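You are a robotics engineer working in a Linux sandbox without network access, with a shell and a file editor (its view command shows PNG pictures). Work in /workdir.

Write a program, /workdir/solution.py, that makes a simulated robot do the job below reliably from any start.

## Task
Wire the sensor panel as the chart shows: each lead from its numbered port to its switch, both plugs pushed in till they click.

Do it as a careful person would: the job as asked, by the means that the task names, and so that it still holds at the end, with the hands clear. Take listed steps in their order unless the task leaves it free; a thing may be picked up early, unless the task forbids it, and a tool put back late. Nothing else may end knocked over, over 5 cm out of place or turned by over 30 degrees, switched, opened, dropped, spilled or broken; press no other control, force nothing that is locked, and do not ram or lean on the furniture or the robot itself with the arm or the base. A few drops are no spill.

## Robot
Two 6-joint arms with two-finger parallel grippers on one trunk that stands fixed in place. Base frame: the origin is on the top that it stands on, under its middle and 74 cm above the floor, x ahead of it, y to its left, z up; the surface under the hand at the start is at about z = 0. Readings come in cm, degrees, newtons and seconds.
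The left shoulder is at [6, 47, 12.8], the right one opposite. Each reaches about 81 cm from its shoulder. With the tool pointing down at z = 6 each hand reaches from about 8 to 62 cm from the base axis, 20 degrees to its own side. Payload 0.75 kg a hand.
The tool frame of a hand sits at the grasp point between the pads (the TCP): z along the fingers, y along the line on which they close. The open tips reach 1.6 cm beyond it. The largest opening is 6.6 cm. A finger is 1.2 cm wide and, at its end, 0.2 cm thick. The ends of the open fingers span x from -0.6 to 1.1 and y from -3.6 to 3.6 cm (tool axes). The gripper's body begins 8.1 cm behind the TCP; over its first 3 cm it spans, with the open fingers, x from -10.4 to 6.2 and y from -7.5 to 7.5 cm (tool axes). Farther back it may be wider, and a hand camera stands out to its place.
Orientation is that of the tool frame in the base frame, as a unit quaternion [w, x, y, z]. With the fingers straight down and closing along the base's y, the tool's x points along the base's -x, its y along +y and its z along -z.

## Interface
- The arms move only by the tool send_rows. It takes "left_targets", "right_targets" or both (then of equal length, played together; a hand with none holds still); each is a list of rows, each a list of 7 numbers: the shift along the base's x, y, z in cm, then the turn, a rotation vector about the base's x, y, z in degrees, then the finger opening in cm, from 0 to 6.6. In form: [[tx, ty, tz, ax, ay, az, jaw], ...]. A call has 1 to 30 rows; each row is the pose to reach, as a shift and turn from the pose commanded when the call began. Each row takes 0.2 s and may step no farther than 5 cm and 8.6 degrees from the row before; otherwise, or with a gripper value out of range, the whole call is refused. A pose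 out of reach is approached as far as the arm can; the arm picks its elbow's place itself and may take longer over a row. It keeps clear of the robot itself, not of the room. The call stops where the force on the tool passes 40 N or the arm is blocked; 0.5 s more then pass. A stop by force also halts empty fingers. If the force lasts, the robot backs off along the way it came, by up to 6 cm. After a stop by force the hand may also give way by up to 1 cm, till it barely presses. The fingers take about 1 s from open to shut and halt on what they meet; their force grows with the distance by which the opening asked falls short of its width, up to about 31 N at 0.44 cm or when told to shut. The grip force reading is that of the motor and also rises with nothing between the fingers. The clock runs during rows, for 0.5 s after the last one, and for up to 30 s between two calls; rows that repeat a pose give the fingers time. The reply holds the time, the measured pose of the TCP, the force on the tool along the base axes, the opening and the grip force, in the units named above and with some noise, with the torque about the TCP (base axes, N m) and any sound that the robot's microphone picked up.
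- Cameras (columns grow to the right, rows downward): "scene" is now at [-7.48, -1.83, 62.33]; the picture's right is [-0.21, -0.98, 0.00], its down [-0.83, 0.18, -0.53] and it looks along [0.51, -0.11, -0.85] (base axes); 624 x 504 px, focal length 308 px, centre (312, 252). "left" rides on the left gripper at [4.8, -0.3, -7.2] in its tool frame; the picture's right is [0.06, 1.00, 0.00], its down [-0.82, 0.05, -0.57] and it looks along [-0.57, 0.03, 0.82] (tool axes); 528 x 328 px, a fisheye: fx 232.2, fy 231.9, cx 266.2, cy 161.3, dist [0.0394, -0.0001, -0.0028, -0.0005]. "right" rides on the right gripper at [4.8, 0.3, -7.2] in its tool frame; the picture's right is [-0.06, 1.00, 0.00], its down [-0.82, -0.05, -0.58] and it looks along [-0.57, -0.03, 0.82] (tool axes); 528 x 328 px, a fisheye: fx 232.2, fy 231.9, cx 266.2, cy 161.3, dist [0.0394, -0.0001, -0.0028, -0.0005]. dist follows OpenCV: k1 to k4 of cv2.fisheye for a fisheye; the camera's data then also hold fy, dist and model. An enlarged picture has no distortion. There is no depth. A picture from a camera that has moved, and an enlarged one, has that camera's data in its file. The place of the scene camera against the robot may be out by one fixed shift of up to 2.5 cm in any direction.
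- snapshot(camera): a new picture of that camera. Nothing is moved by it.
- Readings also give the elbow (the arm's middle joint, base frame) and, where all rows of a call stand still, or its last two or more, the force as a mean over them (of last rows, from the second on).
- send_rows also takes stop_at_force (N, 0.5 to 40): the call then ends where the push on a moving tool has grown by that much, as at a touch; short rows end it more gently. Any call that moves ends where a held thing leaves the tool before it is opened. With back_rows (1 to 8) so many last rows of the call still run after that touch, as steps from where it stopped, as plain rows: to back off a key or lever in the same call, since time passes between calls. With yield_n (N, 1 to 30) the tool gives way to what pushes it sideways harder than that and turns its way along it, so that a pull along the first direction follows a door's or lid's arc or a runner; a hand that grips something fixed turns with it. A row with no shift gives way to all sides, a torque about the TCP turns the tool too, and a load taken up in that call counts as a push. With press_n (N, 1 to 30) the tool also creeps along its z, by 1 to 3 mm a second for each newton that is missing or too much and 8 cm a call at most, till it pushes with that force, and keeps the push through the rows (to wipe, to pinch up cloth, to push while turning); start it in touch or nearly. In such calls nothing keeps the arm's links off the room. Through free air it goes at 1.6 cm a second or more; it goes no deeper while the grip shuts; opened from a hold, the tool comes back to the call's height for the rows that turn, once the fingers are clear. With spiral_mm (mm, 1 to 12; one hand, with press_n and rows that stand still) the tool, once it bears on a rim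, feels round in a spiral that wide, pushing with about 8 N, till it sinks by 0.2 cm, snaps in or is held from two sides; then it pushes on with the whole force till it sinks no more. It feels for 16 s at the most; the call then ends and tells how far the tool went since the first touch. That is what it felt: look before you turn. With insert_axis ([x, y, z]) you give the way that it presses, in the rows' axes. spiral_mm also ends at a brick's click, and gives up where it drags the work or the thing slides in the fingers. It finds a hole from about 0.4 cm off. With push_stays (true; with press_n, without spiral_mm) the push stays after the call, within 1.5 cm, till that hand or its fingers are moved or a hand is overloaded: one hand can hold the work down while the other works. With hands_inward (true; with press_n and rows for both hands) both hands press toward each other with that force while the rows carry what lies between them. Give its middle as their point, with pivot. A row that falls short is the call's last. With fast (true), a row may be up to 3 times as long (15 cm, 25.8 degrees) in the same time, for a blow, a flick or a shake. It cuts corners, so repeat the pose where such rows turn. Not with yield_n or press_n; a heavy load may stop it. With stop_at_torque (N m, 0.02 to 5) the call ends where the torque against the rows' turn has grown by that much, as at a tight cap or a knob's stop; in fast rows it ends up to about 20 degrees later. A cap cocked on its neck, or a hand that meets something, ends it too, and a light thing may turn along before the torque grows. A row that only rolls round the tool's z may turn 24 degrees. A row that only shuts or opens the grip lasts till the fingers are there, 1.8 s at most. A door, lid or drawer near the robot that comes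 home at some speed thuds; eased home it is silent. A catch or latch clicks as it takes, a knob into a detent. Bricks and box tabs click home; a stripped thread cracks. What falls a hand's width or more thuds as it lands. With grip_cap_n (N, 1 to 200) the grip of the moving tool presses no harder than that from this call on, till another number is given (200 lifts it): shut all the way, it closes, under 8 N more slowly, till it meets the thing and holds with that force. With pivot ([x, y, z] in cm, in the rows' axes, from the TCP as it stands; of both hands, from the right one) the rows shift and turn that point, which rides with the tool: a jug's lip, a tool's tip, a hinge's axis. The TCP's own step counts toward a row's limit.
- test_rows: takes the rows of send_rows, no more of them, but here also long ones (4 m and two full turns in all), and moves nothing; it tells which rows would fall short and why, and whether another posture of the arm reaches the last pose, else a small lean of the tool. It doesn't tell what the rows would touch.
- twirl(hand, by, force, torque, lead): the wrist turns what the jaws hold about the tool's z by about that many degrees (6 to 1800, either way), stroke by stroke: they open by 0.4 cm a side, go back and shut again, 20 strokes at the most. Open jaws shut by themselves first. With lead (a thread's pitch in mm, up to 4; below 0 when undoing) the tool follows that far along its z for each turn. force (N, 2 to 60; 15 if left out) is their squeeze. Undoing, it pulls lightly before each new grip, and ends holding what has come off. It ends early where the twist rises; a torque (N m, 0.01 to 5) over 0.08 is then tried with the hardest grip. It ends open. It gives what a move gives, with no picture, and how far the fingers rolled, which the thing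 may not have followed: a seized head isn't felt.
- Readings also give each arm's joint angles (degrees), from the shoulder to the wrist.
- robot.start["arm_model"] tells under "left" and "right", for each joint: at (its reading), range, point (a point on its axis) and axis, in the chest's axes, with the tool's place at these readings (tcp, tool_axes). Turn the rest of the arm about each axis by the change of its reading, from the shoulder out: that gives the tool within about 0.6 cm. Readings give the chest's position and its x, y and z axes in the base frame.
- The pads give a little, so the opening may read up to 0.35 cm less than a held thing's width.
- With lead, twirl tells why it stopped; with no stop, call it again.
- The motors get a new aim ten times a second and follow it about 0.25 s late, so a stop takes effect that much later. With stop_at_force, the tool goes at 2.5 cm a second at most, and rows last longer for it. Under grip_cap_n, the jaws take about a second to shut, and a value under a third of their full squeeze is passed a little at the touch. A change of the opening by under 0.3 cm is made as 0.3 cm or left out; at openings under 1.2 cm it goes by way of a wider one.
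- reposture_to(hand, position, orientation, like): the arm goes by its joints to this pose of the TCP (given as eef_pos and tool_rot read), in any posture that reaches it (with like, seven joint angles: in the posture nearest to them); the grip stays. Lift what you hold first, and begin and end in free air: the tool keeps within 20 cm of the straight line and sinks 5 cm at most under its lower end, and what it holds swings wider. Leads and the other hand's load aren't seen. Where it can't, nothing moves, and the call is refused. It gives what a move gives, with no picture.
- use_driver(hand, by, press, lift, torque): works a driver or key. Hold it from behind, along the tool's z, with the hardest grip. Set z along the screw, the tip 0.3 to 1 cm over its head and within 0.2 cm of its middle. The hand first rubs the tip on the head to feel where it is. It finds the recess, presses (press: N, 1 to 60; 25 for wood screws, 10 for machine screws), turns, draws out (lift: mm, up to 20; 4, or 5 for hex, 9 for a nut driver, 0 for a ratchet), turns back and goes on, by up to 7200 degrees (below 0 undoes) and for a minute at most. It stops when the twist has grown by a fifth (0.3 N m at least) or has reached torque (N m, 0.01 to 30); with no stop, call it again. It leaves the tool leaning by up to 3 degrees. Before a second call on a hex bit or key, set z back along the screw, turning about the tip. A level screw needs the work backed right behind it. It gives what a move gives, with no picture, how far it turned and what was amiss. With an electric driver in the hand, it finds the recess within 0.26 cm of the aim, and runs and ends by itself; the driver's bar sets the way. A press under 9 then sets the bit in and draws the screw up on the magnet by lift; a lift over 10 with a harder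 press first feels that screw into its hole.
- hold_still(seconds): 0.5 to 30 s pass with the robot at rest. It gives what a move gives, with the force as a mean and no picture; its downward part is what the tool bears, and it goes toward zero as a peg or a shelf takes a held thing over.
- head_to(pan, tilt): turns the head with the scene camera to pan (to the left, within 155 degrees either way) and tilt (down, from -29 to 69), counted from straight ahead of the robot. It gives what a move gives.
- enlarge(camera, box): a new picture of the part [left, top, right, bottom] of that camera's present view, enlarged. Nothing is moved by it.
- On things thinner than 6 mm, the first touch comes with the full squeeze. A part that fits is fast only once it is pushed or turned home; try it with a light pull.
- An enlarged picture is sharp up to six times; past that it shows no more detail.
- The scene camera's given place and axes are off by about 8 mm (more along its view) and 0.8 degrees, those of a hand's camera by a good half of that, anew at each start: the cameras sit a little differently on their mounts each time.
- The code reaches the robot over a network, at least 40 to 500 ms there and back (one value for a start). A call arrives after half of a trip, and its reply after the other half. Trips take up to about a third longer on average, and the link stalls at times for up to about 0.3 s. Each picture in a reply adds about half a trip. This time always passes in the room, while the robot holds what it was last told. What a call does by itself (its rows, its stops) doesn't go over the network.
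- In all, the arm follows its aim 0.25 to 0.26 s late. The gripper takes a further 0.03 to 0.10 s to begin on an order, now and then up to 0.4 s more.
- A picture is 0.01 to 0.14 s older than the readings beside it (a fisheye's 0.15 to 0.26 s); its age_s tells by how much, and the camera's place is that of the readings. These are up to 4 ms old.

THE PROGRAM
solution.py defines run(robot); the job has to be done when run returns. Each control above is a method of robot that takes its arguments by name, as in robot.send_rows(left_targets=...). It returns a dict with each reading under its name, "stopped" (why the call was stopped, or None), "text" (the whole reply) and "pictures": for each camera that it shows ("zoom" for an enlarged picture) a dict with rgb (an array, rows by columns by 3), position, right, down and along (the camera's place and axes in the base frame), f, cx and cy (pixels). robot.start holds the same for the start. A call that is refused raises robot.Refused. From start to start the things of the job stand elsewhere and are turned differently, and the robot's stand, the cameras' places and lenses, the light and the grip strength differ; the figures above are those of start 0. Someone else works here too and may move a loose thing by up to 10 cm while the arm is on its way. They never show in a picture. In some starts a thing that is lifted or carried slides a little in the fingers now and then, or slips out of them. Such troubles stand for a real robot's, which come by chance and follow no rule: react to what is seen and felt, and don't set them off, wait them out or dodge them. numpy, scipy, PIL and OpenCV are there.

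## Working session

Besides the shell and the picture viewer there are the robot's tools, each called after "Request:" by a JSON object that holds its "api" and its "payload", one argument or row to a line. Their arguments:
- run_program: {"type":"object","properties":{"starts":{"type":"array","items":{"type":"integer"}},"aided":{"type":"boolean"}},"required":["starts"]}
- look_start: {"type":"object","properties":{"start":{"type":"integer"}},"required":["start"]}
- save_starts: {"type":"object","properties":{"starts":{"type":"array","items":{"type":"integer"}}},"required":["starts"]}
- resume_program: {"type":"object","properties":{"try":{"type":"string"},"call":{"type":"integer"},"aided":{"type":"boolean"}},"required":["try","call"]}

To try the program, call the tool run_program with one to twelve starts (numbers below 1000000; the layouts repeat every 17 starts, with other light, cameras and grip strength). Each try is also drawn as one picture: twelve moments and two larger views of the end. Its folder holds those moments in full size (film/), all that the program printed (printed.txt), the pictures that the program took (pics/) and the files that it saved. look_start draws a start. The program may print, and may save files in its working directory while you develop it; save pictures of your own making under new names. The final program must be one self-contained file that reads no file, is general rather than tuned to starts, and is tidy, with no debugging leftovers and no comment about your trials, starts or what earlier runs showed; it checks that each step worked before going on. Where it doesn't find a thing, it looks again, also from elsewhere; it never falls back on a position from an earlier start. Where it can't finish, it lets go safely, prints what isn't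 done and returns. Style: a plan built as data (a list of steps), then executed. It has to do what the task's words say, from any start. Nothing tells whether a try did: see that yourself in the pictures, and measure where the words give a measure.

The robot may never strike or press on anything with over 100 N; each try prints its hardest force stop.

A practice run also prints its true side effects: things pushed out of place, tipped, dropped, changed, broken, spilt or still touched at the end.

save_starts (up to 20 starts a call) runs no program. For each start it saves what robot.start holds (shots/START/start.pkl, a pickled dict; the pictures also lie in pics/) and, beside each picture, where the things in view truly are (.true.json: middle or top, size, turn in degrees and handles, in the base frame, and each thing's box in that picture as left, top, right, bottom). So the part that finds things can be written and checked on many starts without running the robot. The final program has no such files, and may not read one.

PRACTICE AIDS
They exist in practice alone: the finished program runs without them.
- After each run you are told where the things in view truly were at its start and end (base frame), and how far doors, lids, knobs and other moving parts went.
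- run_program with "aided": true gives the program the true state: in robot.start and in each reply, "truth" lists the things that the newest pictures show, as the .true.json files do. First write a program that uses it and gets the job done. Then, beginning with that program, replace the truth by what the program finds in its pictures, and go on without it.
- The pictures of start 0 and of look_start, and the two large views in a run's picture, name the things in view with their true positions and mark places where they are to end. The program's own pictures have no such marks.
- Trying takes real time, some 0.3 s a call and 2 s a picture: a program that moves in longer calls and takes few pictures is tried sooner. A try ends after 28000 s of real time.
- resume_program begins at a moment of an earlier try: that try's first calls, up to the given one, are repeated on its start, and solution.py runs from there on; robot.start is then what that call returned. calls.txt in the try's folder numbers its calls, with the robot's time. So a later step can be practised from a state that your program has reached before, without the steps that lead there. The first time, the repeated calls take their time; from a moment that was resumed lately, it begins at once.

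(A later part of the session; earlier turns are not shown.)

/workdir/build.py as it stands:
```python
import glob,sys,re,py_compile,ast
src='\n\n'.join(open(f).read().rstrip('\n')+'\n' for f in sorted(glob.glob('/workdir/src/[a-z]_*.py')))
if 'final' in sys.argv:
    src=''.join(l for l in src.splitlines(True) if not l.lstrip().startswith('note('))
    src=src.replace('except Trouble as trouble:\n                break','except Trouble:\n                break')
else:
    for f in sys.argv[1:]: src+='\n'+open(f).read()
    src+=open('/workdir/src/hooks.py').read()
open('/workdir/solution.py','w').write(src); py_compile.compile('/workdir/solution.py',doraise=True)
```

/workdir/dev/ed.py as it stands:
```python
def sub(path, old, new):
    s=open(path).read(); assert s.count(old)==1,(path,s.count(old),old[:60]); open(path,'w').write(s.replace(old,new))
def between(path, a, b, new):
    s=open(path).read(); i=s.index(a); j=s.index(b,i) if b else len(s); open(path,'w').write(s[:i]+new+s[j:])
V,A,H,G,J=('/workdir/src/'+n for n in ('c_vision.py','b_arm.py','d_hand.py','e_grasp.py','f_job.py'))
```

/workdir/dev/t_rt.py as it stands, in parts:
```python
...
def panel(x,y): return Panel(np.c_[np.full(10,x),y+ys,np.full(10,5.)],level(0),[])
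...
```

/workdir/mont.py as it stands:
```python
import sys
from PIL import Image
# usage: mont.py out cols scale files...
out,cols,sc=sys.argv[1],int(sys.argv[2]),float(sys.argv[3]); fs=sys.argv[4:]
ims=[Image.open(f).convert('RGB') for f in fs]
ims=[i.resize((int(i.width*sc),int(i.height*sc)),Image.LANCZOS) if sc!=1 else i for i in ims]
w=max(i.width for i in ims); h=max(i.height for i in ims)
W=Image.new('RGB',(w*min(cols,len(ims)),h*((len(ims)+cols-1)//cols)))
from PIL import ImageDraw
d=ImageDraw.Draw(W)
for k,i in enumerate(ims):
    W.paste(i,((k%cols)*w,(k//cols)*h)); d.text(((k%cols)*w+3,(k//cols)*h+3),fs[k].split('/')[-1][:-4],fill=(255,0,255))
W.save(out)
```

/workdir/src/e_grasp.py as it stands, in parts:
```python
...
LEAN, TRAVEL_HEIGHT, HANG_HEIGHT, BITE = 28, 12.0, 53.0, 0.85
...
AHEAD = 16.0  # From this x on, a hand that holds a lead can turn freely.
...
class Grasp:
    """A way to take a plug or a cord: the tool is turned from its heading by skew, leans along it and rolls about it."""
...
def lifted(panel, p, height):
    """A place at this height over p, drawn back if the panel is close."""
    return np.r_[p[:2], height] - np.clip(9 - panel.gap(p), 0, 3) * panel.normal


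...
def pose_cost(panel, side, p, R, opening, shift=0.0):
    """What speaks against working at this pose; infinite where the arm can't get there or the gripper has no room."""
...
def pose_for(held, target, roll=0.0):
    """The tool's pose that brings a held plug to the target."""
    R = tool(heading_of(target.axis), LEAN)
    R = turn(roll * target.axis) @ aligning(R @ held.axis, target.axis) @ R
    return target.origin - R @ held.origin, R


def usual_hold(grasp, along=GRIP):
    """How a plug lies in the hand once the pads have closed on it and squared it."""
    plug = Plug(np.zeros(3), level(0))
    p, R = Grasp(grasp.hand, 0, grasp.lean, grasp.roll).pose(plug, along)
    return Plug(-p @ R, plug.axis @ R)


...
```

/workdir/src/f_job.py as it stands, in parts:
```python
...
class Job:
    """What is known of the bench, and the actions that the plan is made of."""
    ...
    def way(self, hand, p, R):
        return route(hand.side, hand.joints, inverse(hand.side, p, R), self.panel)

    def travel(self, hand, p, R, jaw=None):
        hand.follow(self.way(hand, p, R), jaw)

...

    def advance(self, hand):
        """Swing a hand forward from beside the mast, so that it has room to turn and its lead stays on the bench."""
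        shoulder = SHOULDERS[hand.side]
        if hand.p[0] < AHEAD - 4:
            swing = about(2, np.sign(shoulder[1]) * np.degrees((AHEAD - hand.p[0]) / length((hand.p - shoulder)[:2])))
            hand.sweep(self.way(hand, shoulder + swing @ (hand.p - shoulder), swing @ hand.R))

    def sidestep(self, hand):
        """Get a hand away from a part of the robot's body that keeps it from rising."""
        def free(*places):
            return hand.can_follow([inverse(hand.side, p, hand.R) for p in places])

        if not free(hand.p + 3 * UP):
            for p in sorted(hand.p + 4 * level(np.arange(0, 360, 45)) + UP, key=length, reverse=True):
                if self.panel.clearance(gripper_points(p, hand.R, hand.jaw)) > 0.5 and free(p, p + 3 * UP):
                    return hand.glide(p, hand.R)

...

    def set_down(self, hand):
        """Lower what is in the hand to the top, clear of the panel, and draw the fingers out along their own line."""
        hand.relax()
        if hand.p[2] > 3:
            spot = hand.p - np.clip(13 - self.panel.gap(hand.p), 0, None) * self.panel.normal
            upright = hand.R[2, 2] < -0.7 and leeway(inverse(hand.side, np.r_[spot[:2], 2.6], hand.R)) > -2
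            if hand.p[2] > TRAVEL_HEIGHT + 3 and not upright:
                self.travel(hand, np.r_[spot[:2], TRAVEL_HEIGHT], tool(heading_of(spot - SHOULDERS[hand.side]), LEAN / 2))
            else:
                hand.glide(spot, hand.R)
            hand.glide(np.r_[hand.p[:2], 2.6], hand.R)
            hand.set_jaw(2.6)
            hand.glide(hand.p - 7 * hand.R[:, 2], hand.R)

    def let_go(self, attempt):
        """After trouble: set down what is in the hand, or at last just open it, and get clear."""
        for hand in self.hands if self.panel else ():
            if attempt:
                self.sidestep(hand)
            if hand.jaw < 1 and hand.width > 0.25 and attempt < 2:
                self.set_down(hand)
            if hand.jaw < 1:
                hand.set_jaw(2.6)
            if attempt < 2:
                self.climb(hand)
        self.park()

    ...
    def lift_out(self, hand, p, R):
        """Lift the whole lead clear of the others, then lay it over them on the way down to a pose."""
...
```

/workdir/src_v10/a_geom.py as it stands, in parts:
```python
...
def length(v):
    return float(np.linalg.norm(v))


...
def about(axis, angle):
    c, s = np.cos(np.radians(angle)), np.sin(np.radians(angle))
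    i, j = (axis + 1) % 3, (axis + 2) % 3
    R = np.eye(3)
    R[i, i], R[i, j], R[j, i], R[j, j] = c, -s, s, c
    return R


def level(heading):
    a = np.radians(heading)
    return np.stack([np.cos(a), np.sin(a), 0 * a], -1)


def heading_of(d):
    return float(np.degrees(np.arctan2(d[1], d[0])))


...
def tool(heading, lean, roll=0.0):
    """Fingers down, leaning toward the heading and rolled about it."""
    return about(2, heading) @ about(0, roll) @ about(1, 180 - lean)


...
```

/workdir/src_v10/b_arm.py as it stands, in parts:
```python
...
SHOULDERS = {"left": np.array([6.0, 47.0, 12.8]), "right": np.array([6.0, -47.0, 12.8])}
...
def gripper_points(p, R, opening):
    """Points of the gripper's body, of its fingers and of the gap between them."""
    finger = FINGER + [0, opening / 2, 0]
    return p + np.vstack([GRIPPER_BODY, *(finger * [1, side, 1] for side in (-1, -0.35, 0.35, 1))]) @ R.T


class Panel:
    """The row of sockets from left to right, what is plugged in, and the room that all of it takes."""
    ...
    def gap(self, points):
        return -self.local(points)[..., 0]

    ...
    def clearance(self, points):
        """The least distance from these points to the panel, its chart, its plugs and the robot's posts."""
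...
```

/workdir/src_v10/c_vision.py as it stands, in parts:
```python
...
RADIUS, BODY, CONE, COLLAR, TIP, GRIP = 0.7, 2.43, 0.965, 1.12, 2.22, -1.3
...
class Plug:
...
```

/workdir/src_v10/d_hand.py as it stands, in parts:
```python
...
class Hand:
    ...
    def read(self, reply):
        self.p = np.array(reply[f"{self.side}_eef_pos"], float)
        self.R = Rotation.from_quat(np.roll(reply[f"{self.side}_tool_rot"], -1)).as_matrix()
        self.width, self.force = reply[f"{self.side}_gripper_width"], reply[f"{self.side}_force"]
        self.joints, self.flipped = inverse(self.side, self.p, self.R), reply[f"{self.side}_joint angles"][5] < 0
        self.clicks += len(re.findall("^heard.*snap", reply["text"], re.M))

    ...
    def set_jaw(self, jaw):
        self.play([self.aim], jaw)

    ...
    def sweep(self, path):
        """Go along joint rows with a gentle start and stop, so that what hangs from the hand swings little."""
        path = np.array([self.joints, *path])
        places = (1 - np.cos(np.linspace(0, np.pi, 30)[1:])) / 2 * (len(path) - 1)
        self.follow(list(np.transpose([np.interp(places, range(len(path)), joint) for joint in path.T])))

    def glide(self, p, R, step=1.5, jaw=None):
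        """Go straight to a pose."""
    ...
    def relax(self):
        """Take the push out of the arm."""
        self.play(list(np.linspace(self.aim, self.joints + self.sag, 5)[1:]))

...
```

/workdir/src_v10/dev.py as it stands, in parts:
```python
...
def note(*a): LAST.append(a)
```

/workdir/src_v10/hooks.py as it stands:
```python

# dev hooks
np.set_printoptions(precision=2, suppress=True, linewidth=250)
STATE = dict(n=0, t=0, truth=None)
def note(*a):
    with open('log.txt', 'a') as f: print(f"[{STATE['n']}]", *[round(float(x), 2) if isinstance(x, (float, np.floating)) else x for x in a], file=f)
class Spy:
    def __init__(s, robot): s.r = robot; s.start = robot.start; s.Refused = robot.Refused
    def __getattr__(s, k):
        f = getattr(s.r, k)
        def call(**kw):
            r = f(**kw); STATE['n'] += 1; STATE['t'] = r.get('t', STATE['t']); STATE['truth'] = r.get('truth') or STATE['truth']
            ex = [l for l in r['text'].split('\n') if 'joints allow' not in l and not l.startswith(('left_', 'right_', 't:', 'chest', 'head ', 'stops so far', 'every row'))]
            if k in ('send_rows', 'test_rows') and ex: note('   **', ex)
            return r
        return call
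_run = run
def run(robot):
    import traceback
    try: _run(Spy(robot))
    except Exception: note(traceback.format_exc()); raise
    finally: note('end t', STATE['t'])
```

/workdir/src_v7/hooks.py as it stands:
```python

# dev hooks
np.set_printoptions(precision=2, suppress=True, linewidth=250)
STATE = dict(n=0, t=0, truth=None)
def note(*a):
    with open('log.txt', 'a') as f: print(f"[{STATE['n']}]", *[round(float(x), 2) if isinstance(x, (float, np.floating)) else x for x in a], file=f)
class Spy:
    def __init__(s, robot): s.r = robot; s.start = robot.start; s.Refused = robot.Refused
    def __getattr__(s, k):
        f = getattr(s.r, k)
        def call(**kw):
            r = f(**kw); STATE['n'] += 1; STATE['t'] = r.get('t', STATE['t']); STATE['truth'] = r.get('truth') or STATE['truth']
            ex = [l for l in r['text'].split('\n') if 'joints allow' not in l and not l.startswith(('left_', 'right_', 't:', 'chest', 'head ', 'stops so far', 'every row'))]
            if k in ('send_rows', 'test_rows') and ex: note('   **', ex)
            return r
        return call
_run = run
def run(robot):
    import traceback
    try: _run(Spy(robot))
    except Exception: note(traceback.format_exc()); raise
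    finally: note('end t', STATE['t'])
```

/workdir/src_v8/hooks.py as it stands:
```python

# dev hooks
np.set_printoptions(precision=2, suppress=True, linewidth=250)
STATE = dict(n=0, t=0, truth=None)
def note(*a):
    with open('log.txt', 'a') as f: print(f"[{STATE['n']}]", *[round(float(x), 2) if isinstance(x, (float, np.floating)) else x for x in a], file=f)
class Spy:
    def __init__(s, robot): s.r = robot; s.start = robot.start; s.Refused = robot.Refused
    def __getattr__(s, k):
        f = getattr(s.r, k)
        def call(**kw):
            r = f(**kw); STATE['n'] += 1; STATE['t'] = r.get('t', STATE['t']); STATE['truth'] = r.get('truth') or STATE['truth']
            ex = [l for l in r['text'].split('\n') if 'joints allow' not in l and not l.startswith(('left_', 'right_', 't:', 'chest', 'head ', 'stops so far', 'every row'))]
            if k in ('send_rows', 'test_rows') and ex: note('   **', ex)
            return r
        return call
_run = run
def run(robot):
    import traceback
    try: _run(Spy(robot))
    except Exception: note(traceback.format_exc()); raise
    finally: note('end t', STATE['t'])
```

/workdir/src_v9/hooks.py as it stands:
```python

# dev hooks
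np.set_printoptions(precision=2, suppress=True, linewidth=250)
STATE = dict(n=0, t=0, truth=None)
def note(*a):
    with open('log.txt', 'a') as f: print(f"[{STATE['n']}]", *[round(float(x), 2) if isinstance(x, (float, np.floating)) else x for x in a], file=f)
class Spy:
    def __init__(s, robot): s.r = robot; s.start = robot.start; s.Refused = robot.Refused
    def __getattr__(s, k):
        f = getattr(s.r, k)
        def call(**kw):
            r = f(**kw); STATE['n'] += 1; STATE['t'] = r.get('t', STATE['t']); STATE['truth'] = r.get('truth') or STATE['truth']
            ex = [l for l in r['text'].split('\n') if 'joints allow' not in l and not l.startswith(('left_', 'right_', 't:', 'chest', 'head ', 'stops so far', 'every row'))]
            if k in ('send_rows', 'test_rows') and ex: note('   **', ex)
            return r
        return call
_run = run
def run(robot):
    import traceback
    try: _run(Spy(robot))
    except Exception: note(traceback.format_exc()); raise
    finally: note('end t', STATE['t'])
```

```bash
cd /workdir && python3 - <<'E'
exec(open('dev/ed.py').read())
between(J,'''    def advance(self, hand):''','''    def sidestep(self, hand):''','''    def advance(self, hand):
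        """Swing a hand forward from beside the mast, if it can, so that it has room to turn and its lead stays on the bench."""
        shoulder = SHOULDERS[hand.side]
        if hand.p[0] < AHEAD - 4:
            swing = about(2, np.sign(shoulder[1]) * np.degrees((AHEAD - hand.p[0]) / length((hand.p - shoulder)[:2])))
            try:
                path = self.way(hand, shoulder + swing @ (hand.p - shoulder), swing @ hand.R)
            except Trouble:
                return
            note("   advance", hand.p)
            hand.sweep(path)

'''.replace('''Swing a hand forward from beside the mast, if it can, so that it has room to turn and its lead stays on the bench.''','''Swing a hand forward from beside the mast if it can, so that it may turn without swinging a lead off the bench.'''))
between(J,'''    def set_down(self, hand):''','''    def let_go(self, attempt):''','''    def set_down(self, hand):
        """Lower what is in the hand to the top, clear of the panel, and draw the fingers out along their own line."""
        def spot(height):
            return np.r_[hand.p[:2], height] - np.clip(13 - self.panel.gap(hand.p), 0, None) * self.panel.normal

        hand.relax()
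        if hand.p[2] > 3:
            upright = hand.R[2, 2] < -0.7 and pose_cost(self.panel, hand.side, spot(2.6), hand.R, 2.6) < np.inf
            if upright or hand.p[2] < TRAVEL_HEIGHT + 3:
                hand.glide(spot(hand.p[2]), hand.R)
            else:
                self.advance(hand)
                self.travel(hand, spot(TRAVEL_HEIGHT), tool(heading_of(spot(0) - SHOULDERS[hand.side]), LEAN / 2))
            hand.glide(np.r_[hand.p[:2], 2.6], hand.R)
            hand.set_jaw(2.6)
            hand.glide(hand.p - 7 * hand.R[:, 2], hand.R)

''')
E
awk 'length > 126 && !/note\(/ {print FILENAME": "FNR": "length}' src/[a-z]_*.py
diff -r src_v10 src
cat > dev/x6.py <<'E'

def run(robot):
    robot.start.setdefault("pictures", {})
    for s in ("left", "right", "scene"):
        robot.start["pictures"][s] = robot.snapshot(camera=s)["pictures"][s]
    job = Job(robot)
    ys=np.array([0,-8,-16.5,-19.9,-23.3,-30.1,-33.5,-42,-49.5,-57])
    job.panel=Panel(np.c_[np.full(10,33.9),20+ys,np.full(10,5.)],level(0),[])
    job.panel.plugged={k:1 for k in (1,2,3,5,6,7,8,9)}
    hand=job.hands[0]
    hand.jaw=0; hand.sag=np.array([0,-1.,-1,0,0,0]); hand.aim=hand.joints+hand.sag
    robot.head_to(pan=10,tilt=69)
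    play=hand.play
    def spy(*a,**k):
        play(*a,**k); robot.snapshot(camera="scene"); note("at", hand.p, hand.joints, hand.width)
    hand.play=spy
    P=job.panel
    if MODE=='lift':
        pp,RR=pose_for(usual_hold(Grasp(hand,0,LEAN,0)),Plug(P.sockets[0]-(TIP+5)*P.normal,P.normal),0)
        job.lift_out(hand,lifted(P,pp,12),RR)
    job.let_go(0)
    robot.snapshot(camera="scene")
E
echo "MODE='down'" > /tmp/m.py; python3 build.py dev/x6.py /tmp/m.py
```

```text
diff -r src_v10/e_grasp.py src/e_grasp.py
5a6
> AHEAD = 16.0  # From this x on, a hand that holds a lead can turn freely.
diff -r src_v10/f_job.py src/f_job.py
46a47,58
>     def advance(self, hand):
>         """Swing a hand forward from beside the mast if it can, so that it may turn without swinging a lead off the bench."""
>         shoulder = SHOULDERS[hand.side]
>         if hand.p[0] < AHEAD - 4:
>             swing = about(2, np.sign(shoulder[1]) * np.degrees((AHEAD - hand.p[0]) / length((hand.p - shoulder)[:2])))
>             try:
>                 path = self.way(hand, shoulder + swing @ (hand.p - shoulder), swing @ hand.R)
>             except Trouble:
>                 return
>             note("   advance", hand.p)
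>             hand.sweep(path)
> 
69a82,84
>         def spot(height):
>             return np.r_[hand.p[:2], height] - np.clip(13 - self.panel.gap(hand.p), 0, None) * self.panel.normal
> 
72,74c87,89
<             spot = hand.p - np.clip(13 - self.panel.gap(hand.p), 0, None) * self.panel.normal
<             if hand.p[2] > TRAVEL_HEIGHT + 3:
<                 self.travel(hand, np.r_[spot[:2], TRAVEL_HEIGHT], tool(heading_of(spot - SHOULDERS[hand.side]), LEAN / 2))
---
>             upright = hand.R[2, 2] < -0.7 and pose_cost(self.panel, hand.side, spot(2.6), hand.R, 2.6) < np.inf
>             if upright or hand.p[2] < TRAVEL_HEIGHT + 3:
>                 hand.glide(spot(hand.p[2]), hand.R)
76c91,92
<                 hand.glide(spot, hand.R)
---
>                 self.advance(hand)
>                 self.travel(hand, spot(TRAVEL_HEIGHT), tool(heading_of(spot(0) - SHOULDERS[hand.side]), LEAN / 2))
353a370
>         self.advance(hand)
366,367c383,384
<         panel, litter = self.panel, self.other_leads(colour)
<         spots = []
---
>         self.advance(hand)
>         panel, litter, spots = self.panel, self.other_leads(colour), []
```

Request:
{"api": "resume_program", "payload": {
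  "try": "057_start2020",
  "call": 488,
  "aided": true
}}

```text
start 2020: the program ran to its end; ended at 734 s after 23 calls; force stops 0; side effects: none; picture: runs/059_start2020/film.png
truly, at the start (base frame, cm): orange lead middle [19.8, 1.3, 0.3]; orange plug middle [19.6, 25.8, 0.7], turned 4.0 degrees; orange plug middle [19.8, -23.2, 0.7], turned 177.0 degrees; green lead middle [29.7, -13.4, 0.4]; green plug middle [27.8, 10.9, 0.7], turned 180.0 degrees; green plug middle [31.8, -37.7, 0.7], turned 6.0 degrees; yellow lead middle [8.6, -10.0, 0.3]; yellow plug middle [6.0, 14.3, 0.7], turned 9.0 degrees; yellow plug middle [11.0, -34.4, 0.7], turned -178.0 degrees; purple lead middle [29.7, 1.5, 0.3]; purple plug middle [29.9, 26.0, 0.7], turned 2.0 degrees; purple plug middle [28.9, -22.9, 0.7], turned 175.0 degrees; blue lead middle [15.8, -7.0, 0.3]; blue plug middle [15.1, 17.5, 0.7], turned 178.0 degrees; blue plug middle [16.8, -31.5, 0.7], turned 5.0 degrees; wiring chart middle [55.9, -0.5, 17.3], turned -78.0 degrees
truly, at the end (base frame, cm): orange lead middle [20.0, 8.7, 2.6]; orange plug middle [32.8, 12.0, 5.0], turned -87.0 degrees; orange plug middle [32.8, 3.5, 5.0], turned -91.0 degrees; green lead middle [20.9, -11.6, 2.6]; green plug middle [32.8, 0.1, 5.0], turned 94.0 degrees; green plug middle [32.8, -22.0, 5.0], turned -91.0 degrees; yellow lead middle [6.5, -8.1, 0.3]; yellow plug middle [-0.1, 15.5, 0.8], turned -162.0 degrees; yellow plug middle [10.6, -32.2, 0.8], turned 8.0 degrees; purple lead middle [22.0, -24.7, 3.0]; purple plug middle [32.7, -10.1, 5.0], turned -90.0 degrees; purple plug middle [32.8, -37.0, 5.0], turned 93.0 degrees; blue lead middle [20.1, -21.3, 3.1]; blue plug middle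 [32.8, -13.5, 5.0], turned -90.0 degrees; blue plug middle [32.8, -29.5, 5.0], turned 102.0 degrees
```

```bash
cd /workdir && echo "MODE='lift'" > /tmp/m.py; python3 build.py dev/x6.py /tmp/m.py
```

```text
(no output)
```

Request:
{"api": "resume_program", "payload": {
  "try": "057_start2020",
  "call": 488,
  "aided": true
}}

```text
start 2020: the program ran to its end; ended at 750 s after 29 calls; force stops 0; side effects: none; picture: runs/060_start2020/film.png
truly, at the start (base frame, cm): orange lead middle [19.8, 1.3, 0.3]; orange plug middle [19.6, 25.8, 0.7], turned 4.0 degrees; orange plug middle [19.8, -23.2, 0.7], turned 177.0 degrees; green lead middle [29.7, -13.4, 0.4]; green plug middle [27.8, 10.9, 0.7], turned 180.0 degrees; green plug middle [31.8, -37.7, 0.7], turned 6.0 degrees; yellow lead middle [8.6, -10.0, 0.3]; yellow plug middle [6.0, 14.3, 0.7], turned 9.0 degrees; yellow plug middle [11.0, -34.4, 0.7], turned -178.0 degrees; purple lead middle [29.7, 1.5, 0.3]; purple plug middle [29.9, 26.0, 0.7], turned 2.0 degrees; purple plug middle [28.9, -22.9, 0.7], turned 175.0 degrees; blue lead middle [15.8, -7.0, 0.3]; blue plug middle [15.1, 17.5, 0.7], turned 178.0 degrees; blue plug middle [16.8, -31.5, 0.7], turned 5.0 degrees; wiring chart middle [55.9, -0.5, 17.3], turned -78.0 degrees
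truly, at the end (base frame, cm): orange lead middle [20.3, 9.9, 2.6]; orange plug middle [32.8, 12.0, 5.0], turned -87.0 degrees; orange plug middle [32.8, 3.5, 5.0], turned -91.0 degrees; green lead middle [20.9, -11.1, 2.3]; green plug middle [32.8, 0.1, 5.0], turned 95.0 degrees; green plug middle [32.8, -22.0, 5.0], turned -91.0 degrees; yellow lead middle [13.8, 19.4, 0.5]; yellow plug middle [17.5, 43.0, 0.7], turned -34.0 degrees; yellow plug middle [18.6, -3.7, 1.1], turned -131.0 degrees; purple lead middle [22.0, -24.6, 2.9]; purple plug middle [32.7, -10.1, 5.0], turned -90.0 degrees; purple plug middle [32.8, -37.0, 5.0], turned 93.0 degrees; blue lead middle [20.1, -21.2, 3.0]; blue plug middle [32.8, -13.5, 5.0], turned -90.0 degrees; blue plug middle [32.8, -29.5, 5.0], turned 102.0 degrees
```

```bash
cd /workdir && cp final_v2.py solution.py; cut -c1-200 runs/059_start2020/log.txt; cut -c1-200 runs/060_start2020/log.txt; python3 mont.py v/a.png 6 0.55 $(ls runs/059_start2020/pics/*_scene.png | tail -10 | head -6) $(ls runs/060_start2020/pics/*_scene.png | tail -13 | head -12)
```

```text
[6] at [ 0.24 13.93 26.15] [-91.73   9.66  75.32 -15.54 117.23 145.25] 1.29
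[8] at [ 0.09 13.9  26.42] [-91.78   9.67  74.81 -15.99 117.52 145.12] 1.29
[10] at [ 0.1  13.84  2.85] [-91.82  21.67 104.62 -14.42  76.92 156.28] 1.29
[12] at [ 0.09 13.84  2.76] [-91.76  21.73 104.74 -14.57  76.69 156.78] 2.57
[14] at [ 1.59 10.9   9.59] [-89.63  19.7   92.8  -13.45  89.93 155.25] 2.57
[16] at [ 1.69 10.76 12.58] [-89.49  17.56  89.84 -13.44  94.24 154.31] 2.57
[19] at [ 1.64 10.9  26.74] [-89.4   14.52  66.81 -15.7  118.69 147.9 ] 2.57
[22] at [23.63 49.07 27.68] [  6.46 -34.22 111.38   0.21 101.66   6.85] 6.59
[23] end t 733.3
[4]    advance [ 0.26 13.94 26.04]
[6] at [15.66 15.14 26.72] [-64.9    8.78  75.26 -15.62 117.5  145.51] 1.29
[9] at [17.51 -8.3  53.24] [-78.45   6.6   58.26   1.18  29.21  -0.81] 1.29
[11] at [24.57 20.01 12.2 ] [-70.71  -8.21 124.75  30.73  57.55 -85.91] 1.29
[13] at [24.59 20.14 12.19] [-70.64  -8.28 124.84  30.76  57.71 -85.81] 1.29
[15] at [20.9  20.21 12.6 ] [-78.06 -10.87 126.77  31.05  61.31 -92.59] 1.29
[17] at [20.85 20.1   2.56] [ -78.47    2.51  135.56   41.64   43.72 -109.4 ] 1.29
[19] at [20.79 20.13  2.46] [ -78.48    2.51  135.79   41.73   43.36 -109.39] 2.61
[21] at [17.54 19.96  9.1 ] [ -85.6    -7.95  131.72   34.     57.63 -104.07] 2.61
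[23] at [17.44 19.73 12.48] [ -85.94  -11.71  128.22   32.18   63.03 -100.14] 2.61
[26] at [17.36 19.8  26.55] [-86.22 -18.27 106.65  28.59  86.8  -86.03] 2.61
[28] at [23.89 49.25 27.28] [  6.9  -34.24 112.19   0.25 100.29   7.29] 6.59
[29] end t 749.0
```

View /workdir/v/a.png

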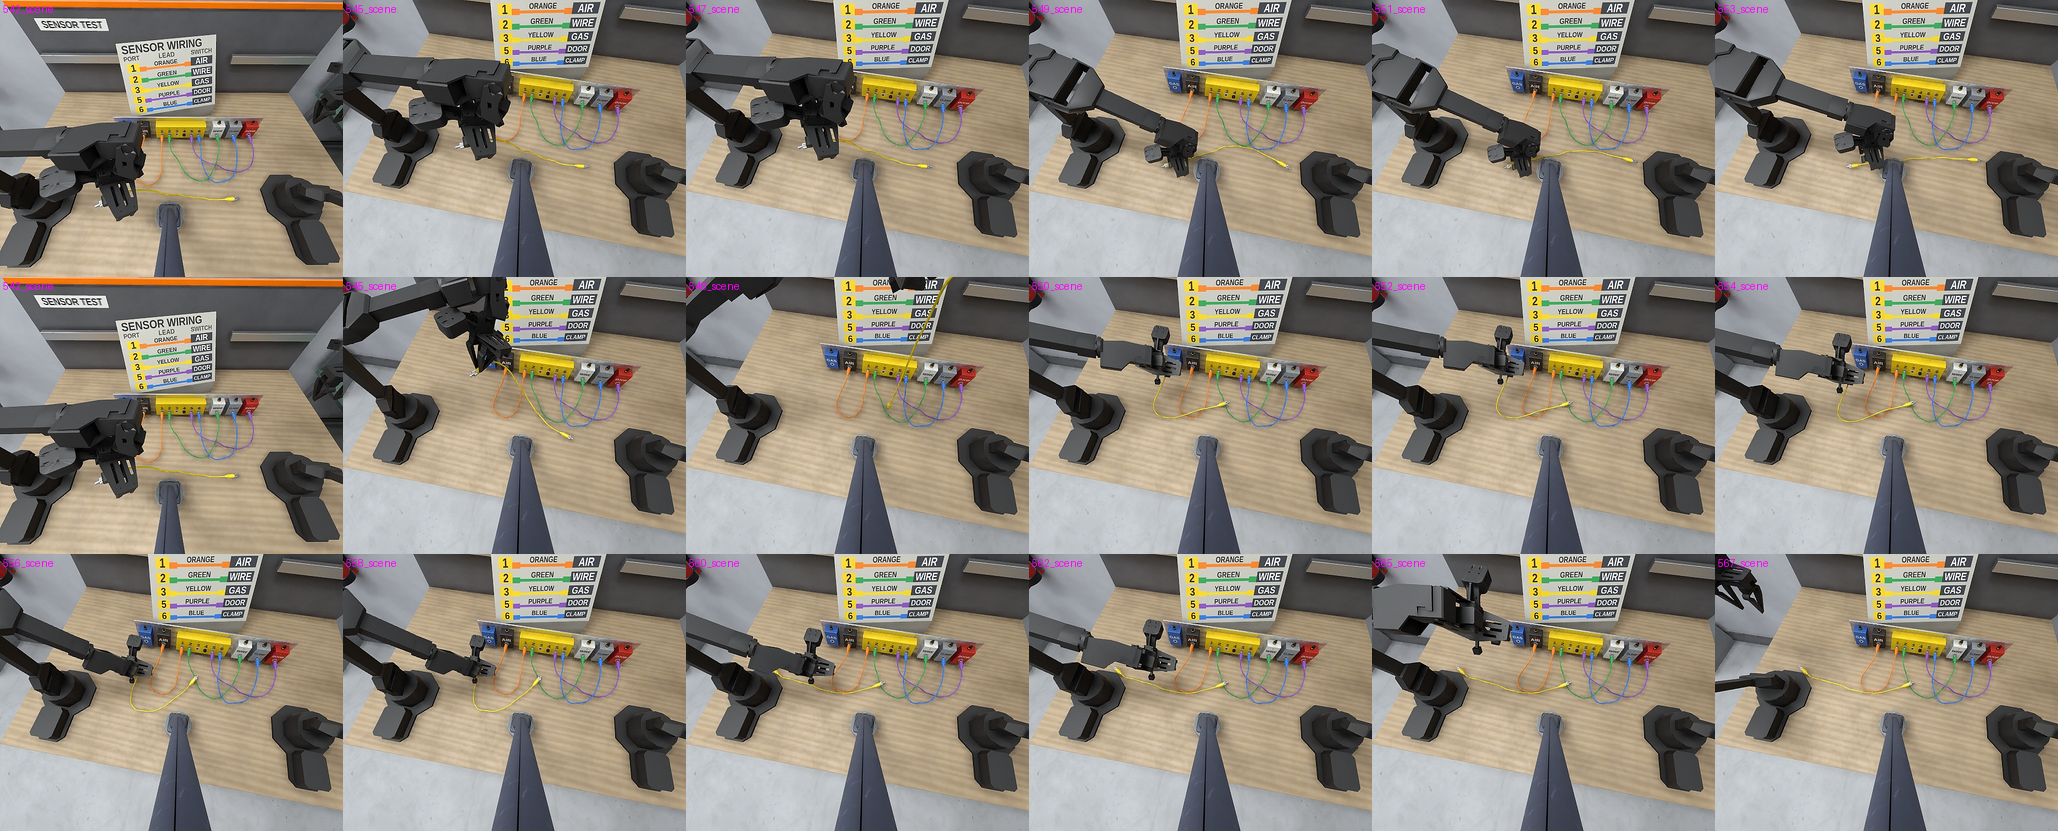

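```bash
cd /workdir && python3 - <<'E'
exec(open('dev/ed.py').read())
sub(J,'''            hand.glide(hand.p - 7 * hand.R[:, 2], hand.R)
''','''            out = hand.p - 7 * hand.R[:, 2]
            if self.panel.clearance(gripper_points(out, hand.R, hand.jaw)) > 0.5:
                hand.glide(out, hand.R)
''')
E
sed -n '/def set_down/,/# ------.*looking/p' src/f_job.py; python3 build.py; cat sm.sh
```

```text
    def set_down(self, hand):
        """Lower what is in the hand to the top, clear of the panel, and draw the fingers out along their own line."""
        def spot(height):
            return np.r_[hand.p[:2], height] - np.clip(13 - self.panel.gap(hand.p), 0, None) * self.panel.normal

        hand.relax()
        if hand.p[2] > 3:
            upright = hand.R[2, 2] < -0.7 and pose_cost(self.panel, hand.side, spot(2.6), hand.R, 2.6) < np.inf
            if upright or hand.p[2] < TRAVEL_HEIGHT + 3:
                hand.glide(spot(hand.p[2]), hand.R)
            else:
                self.advance(hand)
                self.travel(hand, spot(TRAVEL_HEIGHT), tool(heading_of(spot(0) - SHOULDERS[hand.side]), LEAN / 2))
            hand.glide(np.r_[hand.p[:2], 2.6], hand.R)
            hand.set_jaw(2.6)
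            out = hand.p - 7 * hand.R[:, 2]
            if self.panel.clearance(gripper_points(out, hand.R, hand.jaw)) > 0.5:
                hand.glide(out, hand.R)

    def let_go(self, attempt):
        """After trouble: set down what is in the hand, or at last just open it, and get clear."""
        for hand in self.hands if self.panel else ():
            if attempt:
                self.sidestep(hand)
            if hand.jaw < 1 and hand.width > 0.25 and attempt < 2:
                self.set_down(hand)
            if hand.jaw < 1:
                hand.set_jaw(2.6)
            if attempt < 2:
                self.climb(hand)
        self.park()

    # ------------------------------------------------------------ looking
#!/bin/bash
# one-line summaries: sm.sh RUNPREFIX
for d in /workdir/runs/$1*; do echo "--- $(basename $d) picks $(grep -c '\] pick' $d/log.txt) tugs $(grep -c '\] tug' $d/log.txt) lays $(grep -c '\] lay' $d/log.txt) $(grep -o 'end t.*' $d/log.txt)"
grep -E '!!|heard: [^s]|Traceback|seat .*\{[0-9]' $d/log.txt | cut -c1-${w:-150}; done
```

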